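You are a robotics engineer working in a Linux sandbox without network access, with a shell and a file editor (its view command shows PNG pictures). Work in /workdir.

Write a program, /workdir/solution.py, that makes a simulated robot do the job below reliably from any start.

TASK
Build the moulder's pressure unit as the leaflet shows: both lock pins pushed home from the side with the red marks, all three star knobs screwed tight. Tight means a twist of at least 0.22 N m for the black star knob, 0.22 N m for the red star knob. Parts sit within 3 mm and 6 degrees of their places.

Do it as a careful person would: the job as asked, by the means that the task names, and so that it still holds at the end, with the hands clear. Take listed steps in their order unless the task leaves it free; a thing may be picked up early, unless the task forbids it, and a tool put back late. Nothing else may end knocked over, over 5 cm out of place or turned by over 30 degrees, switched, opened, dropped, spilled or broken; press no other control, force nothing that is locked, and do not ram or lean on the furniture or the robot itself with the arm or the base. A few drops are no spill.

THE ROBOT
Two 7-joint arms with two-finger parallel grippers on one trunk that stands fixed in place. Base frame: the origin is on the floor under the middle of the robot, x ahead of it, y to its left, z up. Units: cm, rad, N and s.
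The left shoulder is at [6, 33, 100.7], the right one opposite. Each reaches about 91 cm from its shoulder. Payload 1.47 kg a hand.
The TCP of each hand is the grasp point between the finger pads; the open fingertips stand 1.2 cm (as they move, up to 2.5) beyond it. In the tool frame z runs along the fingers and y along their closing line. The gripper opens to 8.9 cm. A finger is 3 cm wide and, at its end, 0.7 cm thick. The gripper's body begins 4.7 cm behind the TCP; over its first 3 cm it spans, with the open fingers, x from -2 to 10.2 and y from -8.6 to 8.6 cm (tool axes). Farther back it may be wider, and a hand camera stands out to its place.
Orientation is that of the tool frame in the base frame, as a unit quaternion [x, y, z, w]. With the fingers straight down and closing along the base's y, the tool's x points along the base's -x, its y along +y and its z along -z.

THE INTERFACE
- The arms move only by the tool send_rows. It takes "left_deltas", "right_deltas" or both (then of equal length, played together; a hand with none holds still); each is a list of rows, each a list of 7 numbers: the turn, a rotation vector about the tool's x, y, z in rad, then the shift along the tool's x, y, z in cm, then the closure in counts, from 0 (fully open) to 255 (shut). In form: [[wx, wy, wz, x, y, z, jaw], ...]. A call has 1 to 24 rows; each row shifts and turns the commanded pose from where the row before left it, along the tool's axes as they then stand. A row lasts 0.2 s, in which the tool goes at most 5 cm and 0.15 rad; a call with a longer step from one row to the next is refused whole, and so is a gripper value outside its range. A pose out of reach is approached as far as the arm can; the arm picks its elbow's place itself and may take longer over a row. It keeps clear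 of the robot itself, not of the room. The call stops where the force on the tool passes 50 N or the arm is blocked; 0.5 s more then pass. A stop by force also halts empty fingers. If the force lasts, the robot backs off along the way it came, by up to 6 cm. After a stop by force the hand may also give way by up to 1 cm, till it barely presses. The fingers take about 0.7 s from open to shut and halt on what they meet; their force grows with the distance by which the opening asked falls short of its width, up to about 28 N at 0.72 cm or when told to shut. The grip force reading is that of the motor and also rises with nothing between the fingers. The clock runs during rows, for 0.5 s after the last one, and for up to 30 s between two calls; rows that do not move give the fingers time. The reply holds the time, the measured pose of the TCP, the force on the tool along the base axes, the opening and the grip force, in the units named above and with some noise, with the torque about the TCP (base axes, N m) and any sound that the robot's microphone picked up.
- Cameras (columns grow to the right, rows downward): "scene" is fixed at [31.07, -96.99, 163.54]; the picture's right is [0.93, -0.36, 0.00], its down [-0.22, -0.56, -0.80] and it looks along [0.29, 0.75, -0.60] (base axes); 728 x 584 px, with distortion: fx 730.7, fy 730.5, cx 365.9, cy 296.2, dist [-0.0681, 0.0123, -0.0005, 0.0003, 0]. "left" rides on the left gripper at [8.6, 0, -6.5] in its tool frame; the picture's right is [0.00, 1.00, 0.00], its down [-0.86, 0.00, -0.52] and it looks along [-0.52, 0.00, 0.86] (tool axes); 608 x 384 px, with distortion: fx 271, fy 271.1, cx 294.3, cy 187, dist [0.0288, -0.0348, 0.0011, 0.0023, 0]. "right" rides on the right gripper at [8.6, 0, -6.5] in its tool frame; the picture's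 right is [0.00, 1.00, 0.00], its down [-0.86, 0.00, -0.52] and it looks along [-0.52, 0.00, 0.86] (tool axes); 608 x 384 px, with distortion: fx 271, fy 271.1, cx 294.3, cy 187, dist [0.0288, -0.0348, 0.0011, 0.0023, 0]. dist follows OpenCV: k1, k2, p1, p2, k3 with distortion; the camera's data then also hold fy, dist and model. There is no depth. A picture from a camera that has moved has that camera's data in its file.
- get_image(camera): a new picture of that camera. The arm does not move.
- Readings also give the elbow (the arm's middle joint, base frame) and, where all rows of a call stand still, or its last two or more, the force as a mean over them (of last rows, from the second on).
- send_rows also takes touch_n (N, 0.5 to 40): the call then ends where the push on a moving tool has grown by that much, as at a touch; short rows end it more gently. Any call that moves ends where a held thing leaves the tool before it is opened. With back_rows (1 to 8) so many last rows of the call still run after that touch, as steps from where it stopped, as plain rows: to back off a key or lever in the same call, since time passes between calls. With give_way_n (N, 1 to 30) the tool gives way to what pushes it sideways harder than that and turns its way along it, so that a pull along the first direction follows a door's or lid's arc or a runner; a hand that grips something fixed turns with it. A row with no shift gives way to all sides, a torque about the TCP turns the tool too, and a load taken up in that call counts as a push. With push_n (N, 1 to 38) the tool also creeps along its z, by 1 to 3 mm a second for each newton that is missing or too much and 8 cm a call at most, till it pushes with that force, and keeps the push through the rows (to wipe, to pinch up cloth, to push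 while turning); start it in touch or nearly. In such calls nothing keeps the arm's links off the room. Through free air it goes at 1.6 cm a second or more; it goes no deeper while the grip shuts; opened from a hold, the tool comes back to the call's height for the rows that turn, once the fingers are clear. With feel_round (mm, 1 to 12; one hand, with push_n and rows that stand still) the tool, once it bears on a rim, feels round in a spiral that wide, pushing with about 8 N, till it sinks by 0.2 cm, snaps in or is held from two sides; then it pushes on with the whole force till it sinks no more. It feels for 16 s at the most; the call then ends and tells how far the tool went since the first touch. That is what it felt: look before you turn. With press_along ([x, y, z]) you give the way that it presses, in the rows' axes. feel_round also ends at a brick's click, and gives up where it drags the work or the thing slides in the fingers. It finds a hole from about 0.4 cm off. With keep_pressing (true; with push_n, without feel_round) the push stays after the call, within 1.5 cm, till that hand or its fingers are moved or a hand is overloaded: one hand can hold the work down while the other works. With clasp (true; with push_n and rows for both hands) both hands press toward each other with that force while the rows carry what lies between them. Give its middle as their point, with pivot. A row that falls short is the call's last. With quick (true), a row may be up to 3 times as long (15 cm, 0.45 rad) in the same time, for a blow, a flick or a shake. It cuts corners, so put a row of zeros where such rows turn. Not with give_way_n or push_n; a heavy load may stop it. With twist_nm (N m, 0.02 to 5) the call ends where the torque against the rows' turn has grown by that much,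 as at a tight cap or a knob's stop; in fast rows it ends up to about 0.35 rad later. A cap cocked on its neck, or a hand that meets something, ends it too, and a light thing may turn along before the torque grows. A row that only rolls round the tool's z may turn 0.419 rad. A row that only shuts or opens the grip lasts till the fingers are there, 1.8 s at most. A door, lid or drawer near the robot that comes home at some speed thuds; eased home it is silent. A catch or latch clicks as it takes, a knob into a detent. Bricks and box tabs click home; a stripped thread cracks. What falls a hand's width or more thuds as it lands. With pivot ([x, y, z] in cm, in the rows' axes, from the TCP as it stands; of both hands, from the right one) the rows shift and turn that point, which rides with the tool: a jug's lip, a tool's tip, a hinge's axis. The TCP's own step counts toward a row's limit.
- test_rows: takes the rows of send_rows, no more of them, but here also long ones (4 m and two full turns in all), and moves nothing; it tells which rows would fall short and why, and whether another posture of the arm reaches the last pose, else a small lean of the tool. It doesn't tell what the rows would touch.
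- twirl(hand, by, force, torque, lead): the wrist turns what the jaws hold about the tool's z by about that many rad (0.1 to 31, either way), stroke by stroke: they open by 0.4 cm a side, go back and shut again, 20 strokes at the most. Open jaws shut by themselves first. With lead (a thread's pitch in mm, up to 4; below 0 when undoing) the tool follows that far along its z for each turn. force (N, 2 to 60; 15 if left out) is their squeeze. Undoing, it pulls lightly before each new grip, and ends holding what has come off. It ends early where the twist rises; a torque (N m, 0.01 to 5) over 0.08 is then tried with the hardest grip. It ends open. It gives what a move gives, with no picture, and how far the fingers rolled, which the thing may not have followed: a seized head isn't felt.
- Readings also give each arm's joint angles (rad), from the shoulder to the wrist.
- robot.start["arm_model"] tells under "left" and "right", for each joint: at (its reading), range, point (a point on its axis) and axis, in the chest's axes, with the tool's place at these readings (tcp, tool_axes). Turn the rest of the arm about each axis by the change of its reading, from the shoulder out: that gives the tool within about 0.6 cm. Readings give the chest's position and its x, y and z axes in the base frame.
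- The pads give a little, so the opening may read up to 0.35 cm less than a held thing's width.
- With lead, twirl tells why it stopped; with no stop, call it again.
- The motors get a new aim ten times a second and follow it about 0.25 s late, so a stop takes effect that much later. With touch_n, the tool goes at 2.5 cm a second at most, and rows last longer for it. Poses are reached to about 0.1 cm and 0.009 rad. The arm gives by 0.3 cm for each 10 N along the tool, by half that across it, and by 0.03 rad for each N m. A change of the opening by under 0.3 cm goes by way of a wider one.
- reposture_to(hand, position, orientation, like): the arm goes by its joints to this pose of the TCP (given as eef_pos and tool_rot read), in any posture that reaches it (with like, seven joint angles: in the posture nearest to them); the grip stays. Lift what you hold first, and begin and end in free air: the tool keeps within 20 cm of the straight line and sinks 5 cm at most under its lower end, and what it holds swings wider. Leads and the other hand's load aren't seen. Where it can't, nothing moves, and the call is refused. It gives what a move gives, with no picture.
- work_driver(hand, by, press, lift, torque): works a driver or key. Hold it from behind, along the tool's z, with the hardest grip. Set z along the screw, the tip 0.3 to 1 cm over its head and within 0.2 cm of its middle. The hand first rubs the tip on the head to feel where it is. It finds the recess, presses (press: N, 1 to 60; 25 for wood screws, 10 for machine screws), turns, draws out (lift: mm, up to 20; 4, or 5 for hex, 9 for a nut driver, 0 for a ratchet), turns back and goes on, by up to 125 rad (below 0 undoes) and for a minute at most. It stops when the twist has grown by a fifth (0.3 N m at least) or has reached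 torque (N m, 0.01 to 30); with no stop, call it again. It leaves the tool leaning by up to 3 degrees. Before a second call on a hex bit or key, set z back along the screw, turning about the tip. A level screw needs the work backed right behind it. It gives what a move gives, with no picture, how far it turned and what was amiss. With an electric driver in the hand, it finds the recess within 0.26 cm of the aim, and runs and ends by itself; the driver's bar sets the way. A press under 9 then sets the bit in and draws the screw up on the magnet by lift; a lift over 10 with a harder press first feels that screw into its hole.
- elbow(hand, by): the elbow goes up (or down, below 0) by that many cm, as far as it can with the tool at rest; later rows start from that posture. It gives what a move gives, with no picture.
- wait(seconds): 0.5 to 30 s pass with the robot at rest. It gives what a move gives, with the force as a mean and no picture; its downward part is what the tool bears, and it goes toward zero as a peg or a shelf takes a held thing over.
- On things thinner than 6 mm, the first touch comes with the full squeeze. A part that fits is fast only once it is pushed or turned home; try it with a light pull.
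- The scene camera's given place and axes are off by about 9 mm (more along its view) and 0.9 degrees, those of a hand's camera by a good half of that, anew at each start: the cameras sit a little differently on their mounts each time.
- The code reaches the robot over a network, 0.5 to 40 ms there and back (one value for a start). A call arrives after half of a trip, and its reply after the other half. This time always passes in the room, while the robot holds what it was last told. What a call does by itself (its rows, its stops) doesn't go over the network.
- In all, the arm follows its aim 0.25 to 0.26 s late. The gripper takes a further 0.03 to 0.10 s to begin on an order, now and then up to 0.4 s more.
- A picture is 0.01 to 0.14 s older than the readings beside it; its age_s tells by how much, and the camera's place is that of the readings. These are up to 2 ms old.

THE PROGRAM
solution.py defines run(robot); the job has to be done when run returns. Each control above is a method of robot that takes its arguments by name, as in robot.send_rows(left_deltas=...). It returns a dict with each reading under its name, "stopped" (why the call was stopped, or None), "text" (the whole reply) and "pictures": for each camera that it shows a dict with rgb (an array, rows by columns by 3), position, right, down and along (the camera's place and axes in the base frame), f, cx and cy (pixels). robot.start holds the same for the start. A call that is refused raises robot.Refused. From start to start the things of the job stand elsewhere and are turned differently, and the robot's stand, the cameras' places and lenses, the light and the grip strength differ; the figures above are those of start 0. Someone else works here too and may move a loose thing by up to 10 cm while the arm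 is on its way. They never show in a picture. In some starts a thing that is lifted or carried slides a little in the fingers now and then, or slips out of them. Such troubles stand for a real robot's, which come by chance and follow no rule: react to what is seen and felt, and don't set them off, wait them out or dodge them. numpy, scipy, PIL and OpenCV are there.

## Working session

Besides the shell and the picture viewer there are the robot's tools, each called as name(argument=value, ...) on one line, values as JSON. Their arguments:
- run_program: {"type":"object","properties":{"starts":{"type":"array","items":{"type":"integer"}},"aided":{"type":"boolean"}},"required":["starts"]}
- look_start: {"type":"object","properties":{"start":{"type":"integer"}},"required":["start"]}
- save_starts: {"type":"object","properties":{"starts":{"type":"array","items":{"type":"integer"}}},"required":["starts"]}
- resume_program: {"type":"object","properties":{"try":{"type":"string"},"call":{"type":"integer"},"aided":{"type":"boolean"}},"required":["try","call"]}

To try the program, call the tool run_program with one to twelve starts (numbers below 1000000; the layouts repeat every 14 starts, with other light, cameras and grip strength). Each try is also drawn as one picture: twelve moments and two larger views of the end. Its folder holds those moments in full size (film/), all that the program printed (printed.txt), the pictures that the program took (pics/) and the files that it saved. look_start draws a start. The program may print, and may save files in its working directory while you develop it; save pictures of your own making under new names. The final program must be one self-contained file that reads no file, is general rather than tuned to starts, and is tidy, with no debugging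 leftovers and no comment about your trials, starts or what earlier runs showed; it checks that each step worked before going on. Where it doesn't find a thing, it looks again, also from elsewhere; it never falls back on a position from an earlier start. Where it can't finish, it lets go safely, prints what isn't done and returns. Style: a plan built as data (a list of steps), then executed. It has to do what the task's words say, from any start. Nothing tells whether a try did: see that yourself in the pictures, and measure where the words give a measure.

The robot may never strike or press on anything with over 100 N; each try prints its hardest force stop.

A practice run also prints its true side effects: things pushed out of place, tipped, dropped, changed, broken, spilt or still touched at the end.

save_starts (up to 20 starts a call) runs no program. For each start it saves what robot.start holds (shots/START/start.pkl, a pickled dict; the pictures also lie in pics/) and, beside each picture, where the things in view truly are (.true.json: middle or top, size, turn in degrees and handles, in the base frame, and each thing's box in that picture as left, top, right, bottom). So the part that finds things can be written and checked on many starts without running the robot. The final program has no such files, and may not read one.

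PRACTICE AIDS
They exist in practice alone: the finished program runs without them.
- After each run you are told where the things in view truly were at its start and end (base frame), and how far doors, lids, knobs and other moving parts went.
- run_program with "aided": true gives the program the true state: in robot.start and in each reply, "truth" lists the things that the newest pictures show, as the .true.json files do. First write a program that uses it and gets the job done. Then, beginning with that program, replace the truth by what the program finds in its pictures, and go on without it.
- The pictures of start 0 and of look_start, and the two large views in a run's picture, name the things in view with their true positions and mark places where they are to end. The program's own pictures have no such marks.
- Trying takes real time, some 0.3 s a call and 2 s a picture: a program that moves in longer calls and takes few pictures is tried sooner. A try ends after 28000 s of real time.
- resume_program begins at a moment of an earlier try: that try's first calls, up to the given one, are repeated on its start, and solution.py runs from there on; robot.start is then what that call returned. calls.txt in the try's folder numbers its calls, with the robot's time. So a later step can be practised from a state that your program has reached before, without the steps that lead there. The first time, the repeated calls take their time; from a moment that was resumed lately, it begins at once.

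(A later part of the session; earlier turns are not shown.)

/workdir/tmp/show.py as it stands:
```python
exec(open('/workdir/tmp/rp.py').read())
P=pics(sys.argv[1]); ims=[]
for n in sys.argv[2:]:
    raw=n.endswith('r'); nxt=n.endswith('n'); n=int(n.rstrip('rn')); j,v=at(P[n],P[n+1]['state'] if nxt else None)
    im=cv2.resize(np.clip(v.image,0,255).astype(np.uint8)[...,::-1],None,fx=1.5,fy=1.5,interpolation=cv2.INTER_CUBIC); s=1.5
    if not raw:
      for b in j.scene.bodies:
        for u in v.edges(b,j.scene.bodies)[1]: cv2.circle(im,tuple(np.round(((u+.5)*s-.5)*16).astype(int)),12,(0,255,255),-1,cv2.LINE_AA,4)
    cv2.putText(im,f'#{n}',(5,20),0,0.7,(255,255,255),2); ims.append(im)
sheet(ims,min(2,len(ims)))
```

```bash
cd /workdir; export OMP_NUM_THREADS=1 OPENBLAS_NUM_THREADS=1; python tmp/show.py 023_start303 6r 7r 8r 9r 39n 42n; sed -n 236,330p src/e_vision.py
```

```text
    for _ in range(count):
        picked.append(points[apart.argmax()])
        distance = np.linalg.norm(points - picked[-1], axis=1)
        apart = distance if len(picked) == 1 else np.minimum(apart, distance)
    return np.array(picked)


class Template:
    """What a shape shows from each of many sides: points inside it with their colours, and points on its edges."""

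    def __init__(self, shape):
        random, count = np.random.default_rng(0), np.arange(120)
        heights = 1 - (count + 0.5) / 60
        self.sides = np.array([np.sqrt(1 - z ** 2) * heading(137.5 * k) + z * Z for k, z in zip(count, heights)])
        self.colours = list(dict.fromkeys(filter(None, shape.colours)))
        paints = np.array([self.colours.index(colour) if colour else -1 for colour in shape.colours])
        solids = random.choice(len(paints), 400, p=unit(np.sqrt(shape.halves.prod(1))) ** 2 / 2 + 0.5 / len(paints))
        cores = shape.centres[solids] + np.maximum(shape.halves[solids] - 0.2, 0.05) * random.uniform(-1, 1, (400, 3))
        cores = cores[shape.distance(cores) < -np.minimum(0.15, 0.5 * shape.halves[solids].min(1))]
        rows = []
        for side in self.sides:
            eye = shape.middle + 30 * side
            paint = paints[shape.entry(eye, cores).argmin(0)]
            odds = (paint >= 0) / np.sqrt(np.bincount(paint + 1)[paint + 1])
            inner = random.choice(len(cores), 24, p=odds / odds.sum())
            points, ways, trust = shape.edges_from(eye)
            odds = np.cumsum(trust ** 2 * ~shape.hides(eye, points, -0.03))
            rim = np.searchsorted(odds, (np.arange(32) + 0.5) / 32 * odds[-1])
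            rows.append((cores[inner], paint[inner], points[rim], points[rim] + 0.2 * ways[rim]))
        self.inner, self.paint, self.rim, self.beside = map(np.array, zip(*rows))


@functools.cache
def template_of(kind):
    return Template(kind.shape)


class Sights:
    """Views, with what the known bodies hide and explain in them."""

    def __init__(self, views, bodies):
        self.views, self.bodies = views, bodies
        self.depths = {view: view.depths(bodies) for view in views}
        self.stray_edges = functools.cache(lambda view: view.stray_edges(bodies))

    def find(self, view, points):
        """Rows, columns and pixels of points (..., 3) in a view, and which of them show."""
        pixels, depth, shown = view.project(points.reshape(-1, 3))
        column, row = ((pixels.T + 0.5) * shown).astype(int)
        shown &= depth < np.minimum(self.depths[view][row // 4, column // 4] + 0.1, 45)
        return [values.reshape(points.shape[:-1] + values.shape[1:]) for values in (row, column, pixels, shown)]

    def mean(self, points, picture):
        """For each point: the mean of picture(view) over the views in which it shows."""
        total, count = np.zeros((2, len(points)))
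        for view in self.views:
            row, column, _, shown = self.find(view, points)
            total += shown * picture(view)[row, column]
            count += shown
        return total / np.maximum(count, 1)

    def sides(self, kind, poses):
        """For each view: the poses that it has in sight, and from which side it sees each."""
        middles = poses[:, :3] @ np.r_[kind.shape.middle, 1]
        for view in self.views:
            near = np.flatnonzero(view.project(middles, -8 * kind.shape.radius)[2])
            towards = np.einsum("nij,ni->nj", poses[near, :3, :3], view.camera[:3, 3] - middles[near])
            yield view, near, (towards @ template_of(kind).sides.T).argmax(1)

    def colours(self, kind, poses, most=24, least=12):
        """How well the colours agree with a thing at each of the poses, up to 1; judged by so many of its points."""
        template, (total, count) = template_of(kind), np.zeros((2, len(poses)))
        for view, near, side in self.sides(kind, poses):
            row, column, _, shown = self.find(view, apply_each(poses[near], template.inner[side, :most]))
            likeness = np.array([view.likeness(colour) for colour in template.colours])
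            total[near] += (shown * likeness[template.paint[side, :most], row, column]).sum(1)
            count[near] += shown.sum(1)
        return total / np.maximum(count, least)

    def edges(self, kind, poses, blur):
        """How well the edges that nothing known explains, blurred so much, agree with a thing at each of the poses."""
        template, (total, count) = template_of(kind), np.zeros((2, len(poses)))
        for view, near, side in self.sides(kind, poses):
            row, column, pixels, shown = self.find(view, apply_each(poses[near], template.rim[side]))
            beside = view.project(apply_each(poses[near], template.beside[side]).reshape(-1, 3))[0]
            dx, dy = np.moveaxis(beside.reshape(pixels.shape) - pixels, -1, 0)
            field = np.hypot(1, blur) * cv2.GaussianBlur(self.stray_edges(view), (0, 0), blur)[row, column]
            along = (field[..., 0] * (dy * dy - dx * dx) - field[..., 1] * 2 * dx * dy) / (dx * dx + dy * dy + 0.05)
            total[near] += (shown * along.clip(-0.1, 0.7)).sum(1)
            count[near] += shown.sum(1)
        return np.maximum(total, 0) / (count + 16)

    def clutter(self, view):
        """For each pixel: how many unexplained edges lie round it."""
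        return cv2.GaussianBlur(np.linalg.norm(cv2.GaussianBlur(self.stray_edges(view), (0, 0), 1.5), axis=2), (0, 0), 7)
```

View /workdir/tmp/a.png

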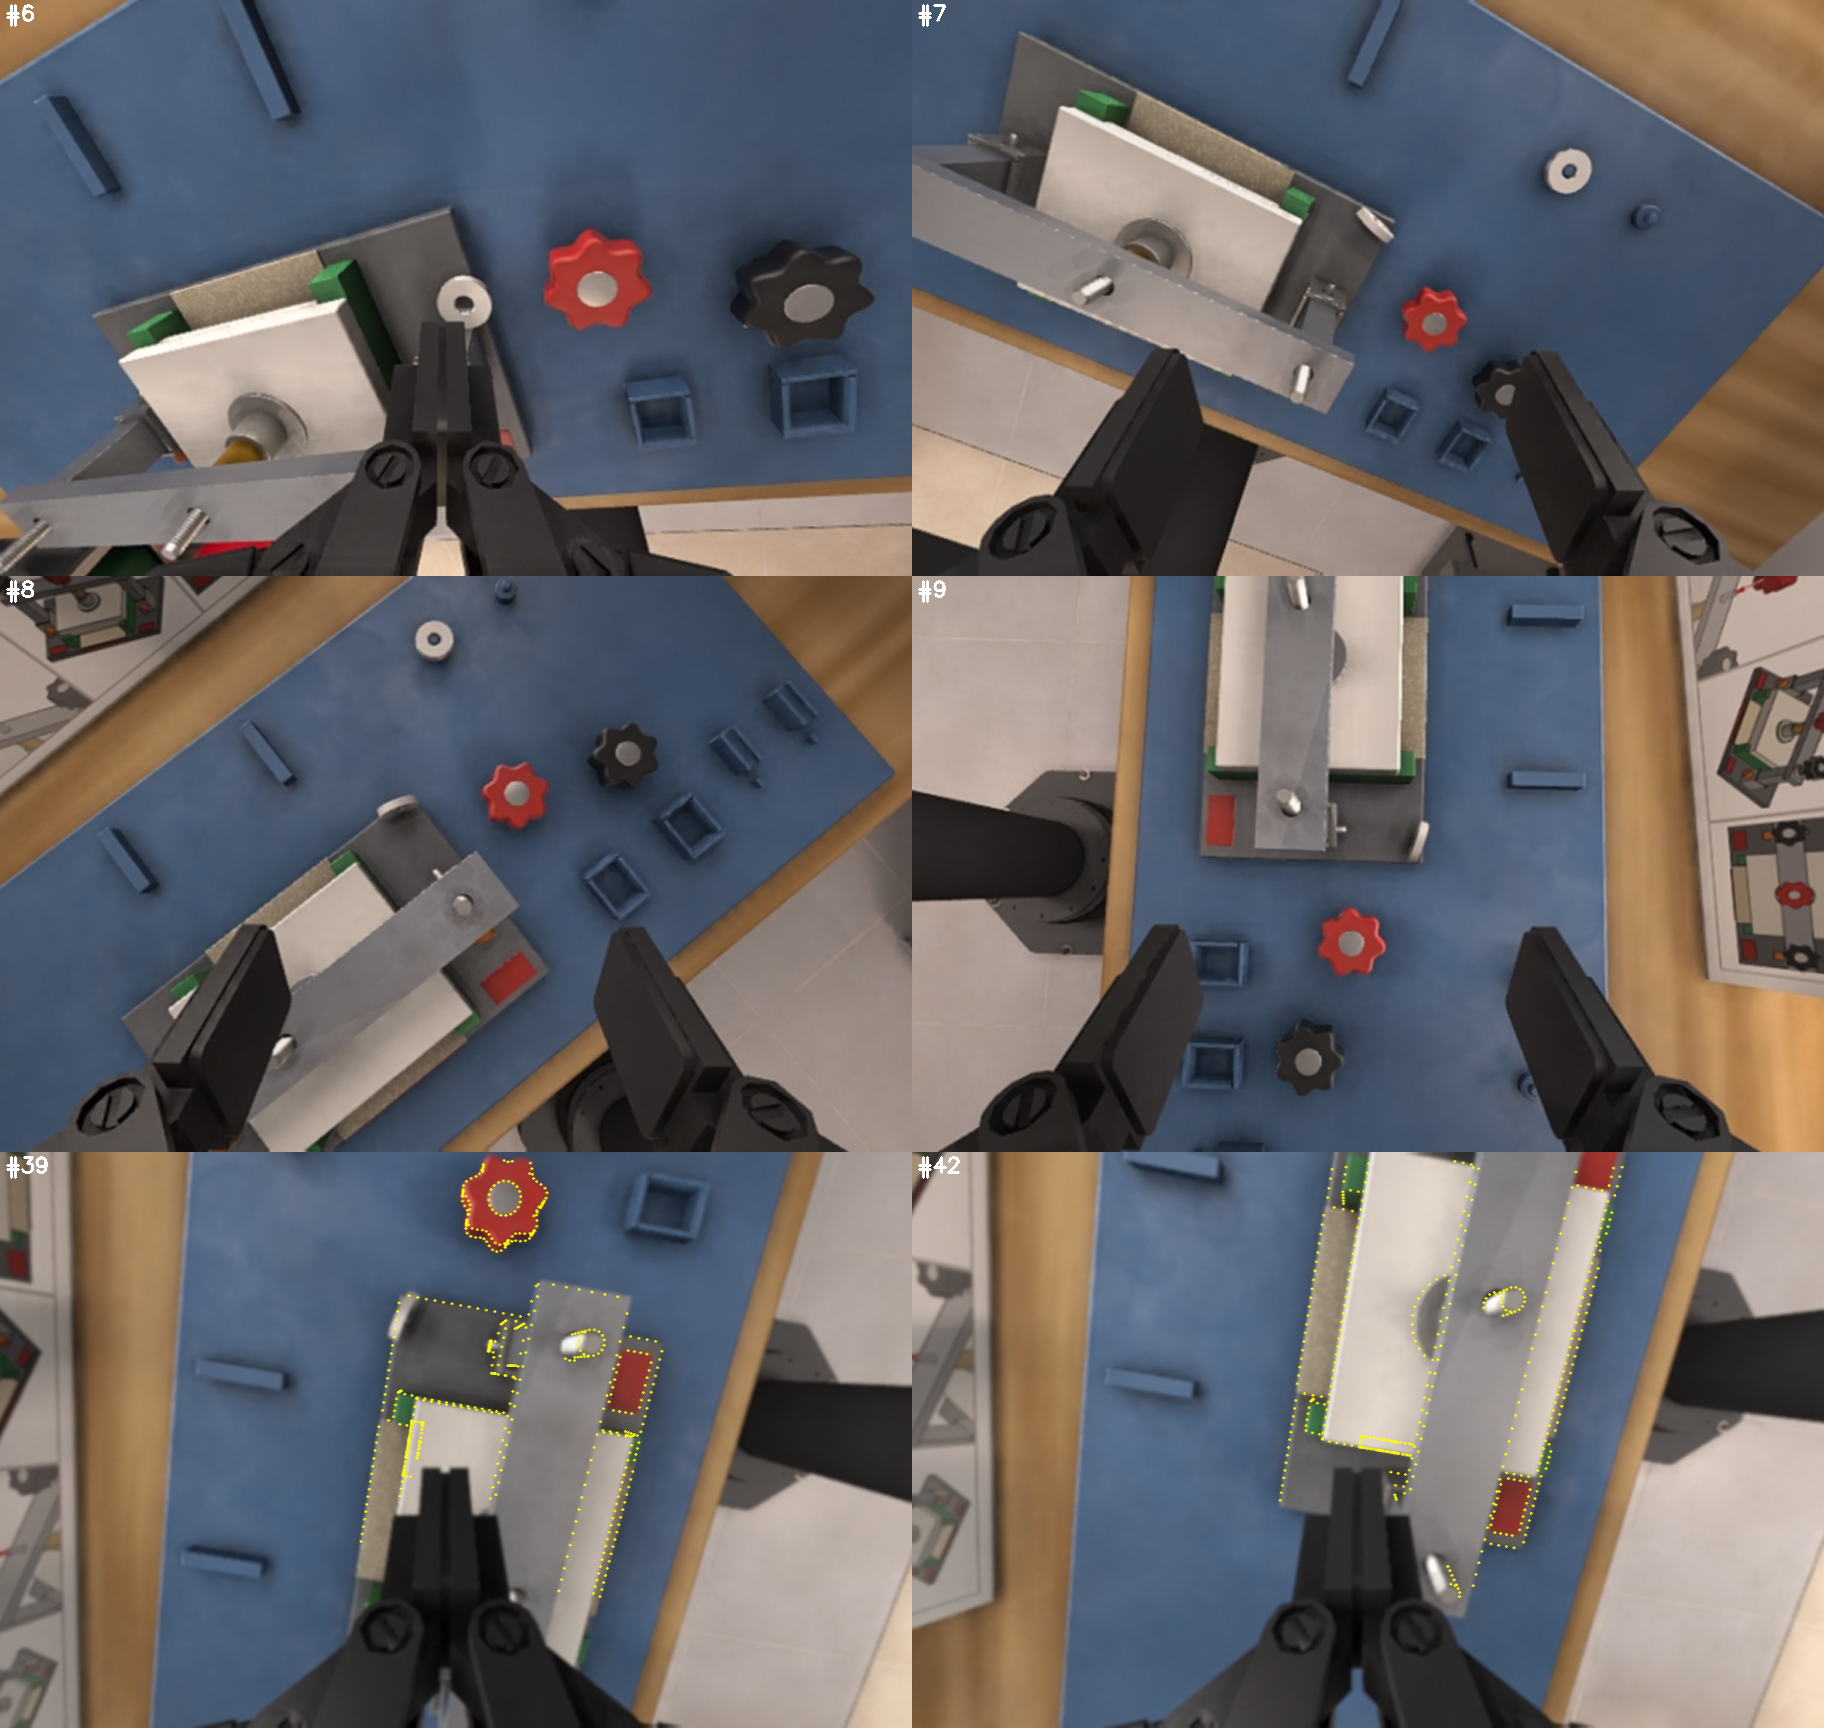

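```bash
cd /workdir; sed -n 1,232p src/e_vision.py | sed -n '/def meet/,$p'; cat tmp/t30.py
```

```text
    def meet(self, targets, bodies, own=None):
        """Where the ray to each target (1) first meets the fingers or the bodies, or infinity."""
        eye = self.camera[:3, 3]
        first, ways = np.full(len(targets), np.inf), unit(targets - eye)
        things = [(self.fingers, self.tool, 0.1)] + [(b.kind.shape, b.pose_in(self), -0.03 if b is own else 0.06) for b in bodies]
        for shape, T, grow in things:
            near = passing(shape, T, eye, ways)
            if len(near):
                back = inverse(T)
                first[near] = np.minimum(first[near], shape.entry(apply(back, eye), apply(back, targets[near]), grow).min(0))
        return first

    def depths(self, bodies):
        """For every fourth pixel: the depth of the fingers or the bodies."""
        grid = np.stack(np.meshgrid(*[np.arange(1.5, n + 1.5, 4) for n in self.size]), -1)
        flat = (grid.reshape(-1, 2) - self.centre) / self.focal
        return self.meet(apply(self.camera, np.column_stack([flat, np.ones(len(flat))])), bodies).reshape(grid.shape[:2])

    def edges(self, body, bodies):
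        """The body's edges that show: points in the room, pixels, normals in the picture, trust, and the
        change of each edge's place (pixels along its normal) with a shift of its point."""
        T, camera = body.pose_in(self), self.camera
        points, ways, trust = body.kind.shape.edges_from(apply(inverse(T), camera[:3, 3]))
        points, ways = apply(T, points), ways @ T[:3, :3].T
        pixels, depth, keep = self.project(points, 5)
        keep[keep] = self.meet(points[keep], {body, *bodies}, body) > 1
        pixels, depth = pixels[keep], depth[keep]
        flow = (camera[:3, :2] * self.focal - camera[:3, 2:3] * (pixels - self.centre)[:, None]) / depth[:, None, None]
        normals = unit(np.einsum("ni,nij->nj", ways[keep], flow))[:, ::-1] * [-1, 1]
        return points[keep], pixels, normals, trust[keep], np.einsum("nij,nj->ni", flow, normals)

    def stray_edges(self, bodies):
        """For each pixel: its edge's strength times the cosine and sine of twice its normal's angle; weakened where
        the bodies have an edge."""
        dx, dy = (cv2.Sobel(self.image, cv2.CV_32F, *order, scale=1 / 8) for order in ((1, 0), (0, 1)))
        field = np.dstack([(dx * dx - dy * dy).sum(2), 2 * (dx * dy).sum(2)])
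        size, weight = np.sqrt(np.linalg.norm(field, axis=2)), np.ones(field.shape[:2], np.float32)
        for body in bodies:
            _, pixels, normals, _, _ = self.edges(body, bodies)
            strokes = pixels[:, None] + 6 * body.kind.shape.spacing * normals[:, None, ::-1] * [[1, -1], [-1, 1]]
            cv2.polylines(weight, np.rint(strokes).astype(np.int32), False, 0.1, 4)
        return field * (weight / (size * (size + 12) + 1e-6))[..., None]

    def contrast(self, pixels, normals, reach):
        """The strength of edges across each normal, every half pixel out to reach on both sides."""
        steps = np.arange(-reach - 1, reach + 1.1, 0.5)
        line = pixels[:, None] + steps[:, None] * normals[:, None]
        along = (normals[:, ::-1] * [1, -1])[:, None]
        colours = np.array([[cv2.remap(image, (line + k * along).astype(np.float32), None, cv2.INTER_CUBIC, borderMode=cv2.BORDER_REPLICATE)
                             for k in (-1, 0, 1)] for image in self.images]).mean(1)
        return np.linalg.norm(colours[:, :, 2:] - colours[:, :, :-2], axis=-1).min(0)


def nearest_edges(contrast, reach):
    """Offset (pixels) and strength of the likeliest edge in each row of contrast."""
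    steps = np.arange(-reach, reach + 0.1, 0.5)
    before, here, after = contrast[:, :-2], contrast[:, 1:-1], contrast[:, 2:]
    merit = (here >= after) * (here > before) * np.sqrt(here) * np.exp(-(steps / reach) ** 2)
    pick = np.arange(len(merit)), merit.argmax(1)
    offsets = steps[pick[1]] + 0.25 * (before[pick] - after[pick]) / np.minimum(before[pick] - 2 * here[pick] + after[pick], -1e-6)
    found = merit.max(1) > 0
    return np.where(found, offsets, reach), here[pick] * found


def best_jump(J, trust, contrast, reach, state):
    """The step, tried at random, that brings the most edges onto contrast."""
    merit = ndimage.gaussian_filter1d(contrast / (contrast + 20), 1.0, axis=1)
    merit -= merit.mean(1, keepdims=True)
    merit[:, [0, -1]] = 0
    spread = np.linalg.cholesky(np.linalg.inv(np.eye(len(state)) + 8 * J.T @ J / (len(J) * reach ** 2)))
    random, best = np.random.default_rng(0), np.zeros(len(state))
    for size in (1.0, 0.7, 0.4, 0.2):
        trials = best + size * random.normal(size=(300, len(state))) @ spread.T
        trials[0] = best
        columns = np.clip(np.rint(2 * (trials @ J.T + reach) + 1).astype(int), 0, merit.shape[1] - 1)
        best = trials[np.argmax(merit[np.arange(len(J)), columns] @ trust - 0.5 * ((trials + state) ** 2).sum(1))]
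    return best


def fit(views, seen, slacks, bodies=(), jumps=(), reaches=(3, 2, 1.5, 1.5)):
    """Move the bodies (or cameras) in slacks till the edges of the seen bodies lie on those in the views."""
    expected, state = [body.local for body in slacks], np.zeros(6 * len(slacks))
    for stage, reach in enumerate((*jumps, *reaches)):
        rows, trusts, contrasts = [], [], []
        for view, body in itertools.product(views, seen):
            points, pixels, normals, trust, gradient = view.edges(body, bodies)
            if len(points) < 5:
                continue
            J = np.zeros((len(points), len(state)))
            for k, (free, slack) in enumerate(slacks.items()):
                sign = body.rides_on(free) - (free is view.arm.camera)
                if sign:
                    T = free.pose_in(view)
                    local = gradient @ T[:3, :3]
                    J[:, 6 * k:6 * k + 6] = sign * np.hstack([np.cross(apply(inverse(T), points), local), local]) @ slack
            rows.append(J)
            trusts.append(trust)
            contrasts.append(view.contrast(pixels, normals, reach))
        if not rows:
            return
        J, trust, contrast = np.vstack(rows), np.concatenate(trusts), np.vstack(contrasts)
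        if stage < len(jumps):
            state += best_jump(J, trust, contrast, reach, state)
        else:
            offsets, strength = nearest_edges(contrast, reach)
            weights = trust ** 2 * np.clip((strength - 3) / 15, 0, 1) / (1 + (offsets / (0.6 * reach)) ** 2) ** 2
            state += np.linalg.solve(J.T @ (J * weights[:, None]) + np.eye(len(state)), J.T @ (weights * offsets) - state)
        for k, (free, slack) in enumerate(slacks.items()):
            free.local = expected[k] @ nudge(slack @ state[6 * k:6 * k + 6])


def edge_support(views, seen, bodies):
    """The share of the seen bodies' edges that the views confirm, and how many edges they show."""
    confirmed = shown = 0.0
    for view, body in itertools.product(views, seen):
        _, pixels, normals, trust, _ = view.edges(body, bodies)
        if len(trust) >= 5:
            offsets, strength = nearest_edges(view.contrast(pixels, normals, 2), 2)
            confirmed += trust ** 2 @ (np.clip(strength / 12, 0, 1) * np.exp(-offsets ** 2))
            shown += trust @ trust
    return confirmed / max(shown, 8), shown


exec(open('/workdir/tmp/t26.py').read().split("if __name__")[0])
import re
for run in sys.argv[1:]:
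    P=pics(run); L=open(f'/workdir/runs/{run}/log.txt').read().splitlines(); out=[]; t0=time.time()
    for a,b in zip(L,L[1:]):
        m=re.search(r'search (.*) #(\d+) ([\d.]+)',b); q=re.search(r'pick .* at \[(.*?)\]',a)
        if m and q:
            kind=KINDS[m[1]]; p=P[int(m[2])]; j,v=at(p); S=j.scene; w=np.array(q[1].split(),float)
            part=min(S.loose(kind),key=lambda b:np.linalg.norm(b.local[:3,3]-w)); S.bodies.remove(part)
            f,r=S.search(kind,[v],[part.local],near=part.local[:3,3],rounds=1)
            before={b:b.local for b in S.bodies}; S.keep_up([v])
            mv=[(b.kind.name,round(gap(b.local,before[b])[0],1),terr(b,p['truth'])) for b in S.bodies if gap(b.local,before[b])[0]>0.25]
            e=against(f,p['truth'])[0] if f else np.ones(3)
            if r<0.6 or np.abs(e).max()>0.15 or mv: print('  ',run,m[1],m[2],'old',m[3],'new %.2f'%r,f and terr(f,p['truth']),re.search(r'err\[.*?\]',b)[0] if 'err' in b else '',mv)
            out.append(r)
    print(run,len(out),'%.0fs'%(time.time()-t0),flush=True)
```

```bash
cd /workdir; ls; wc -l src/*
```

```text
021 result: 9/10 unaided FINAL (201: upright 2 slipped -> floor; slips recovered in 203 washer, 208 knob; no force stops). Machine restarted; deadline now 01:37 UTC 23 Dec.
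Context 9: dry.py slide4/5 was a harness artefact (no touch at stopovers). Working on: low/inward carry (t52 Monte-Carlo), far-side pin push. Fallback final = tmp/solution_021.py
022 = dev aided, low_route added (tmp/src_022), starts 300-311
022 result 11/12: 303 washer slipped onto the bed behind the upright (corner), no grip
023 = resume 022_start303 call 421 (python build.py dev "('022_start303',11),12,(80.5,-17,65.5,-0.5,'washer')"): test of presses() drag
MUJOCO_LOG.TXT
build.py
pics
runs
shots
solution.py
src
start0
tmp
   117 src/a_geom.py
   134 src/b_shape.py
   198 src/c_parts.py
   219 src/d_arm.py
   330 src/e_vision.py
   359 src/f_scene.py
   448 src/g_planner.py
   483 src/h_job.py
  2288 total
```

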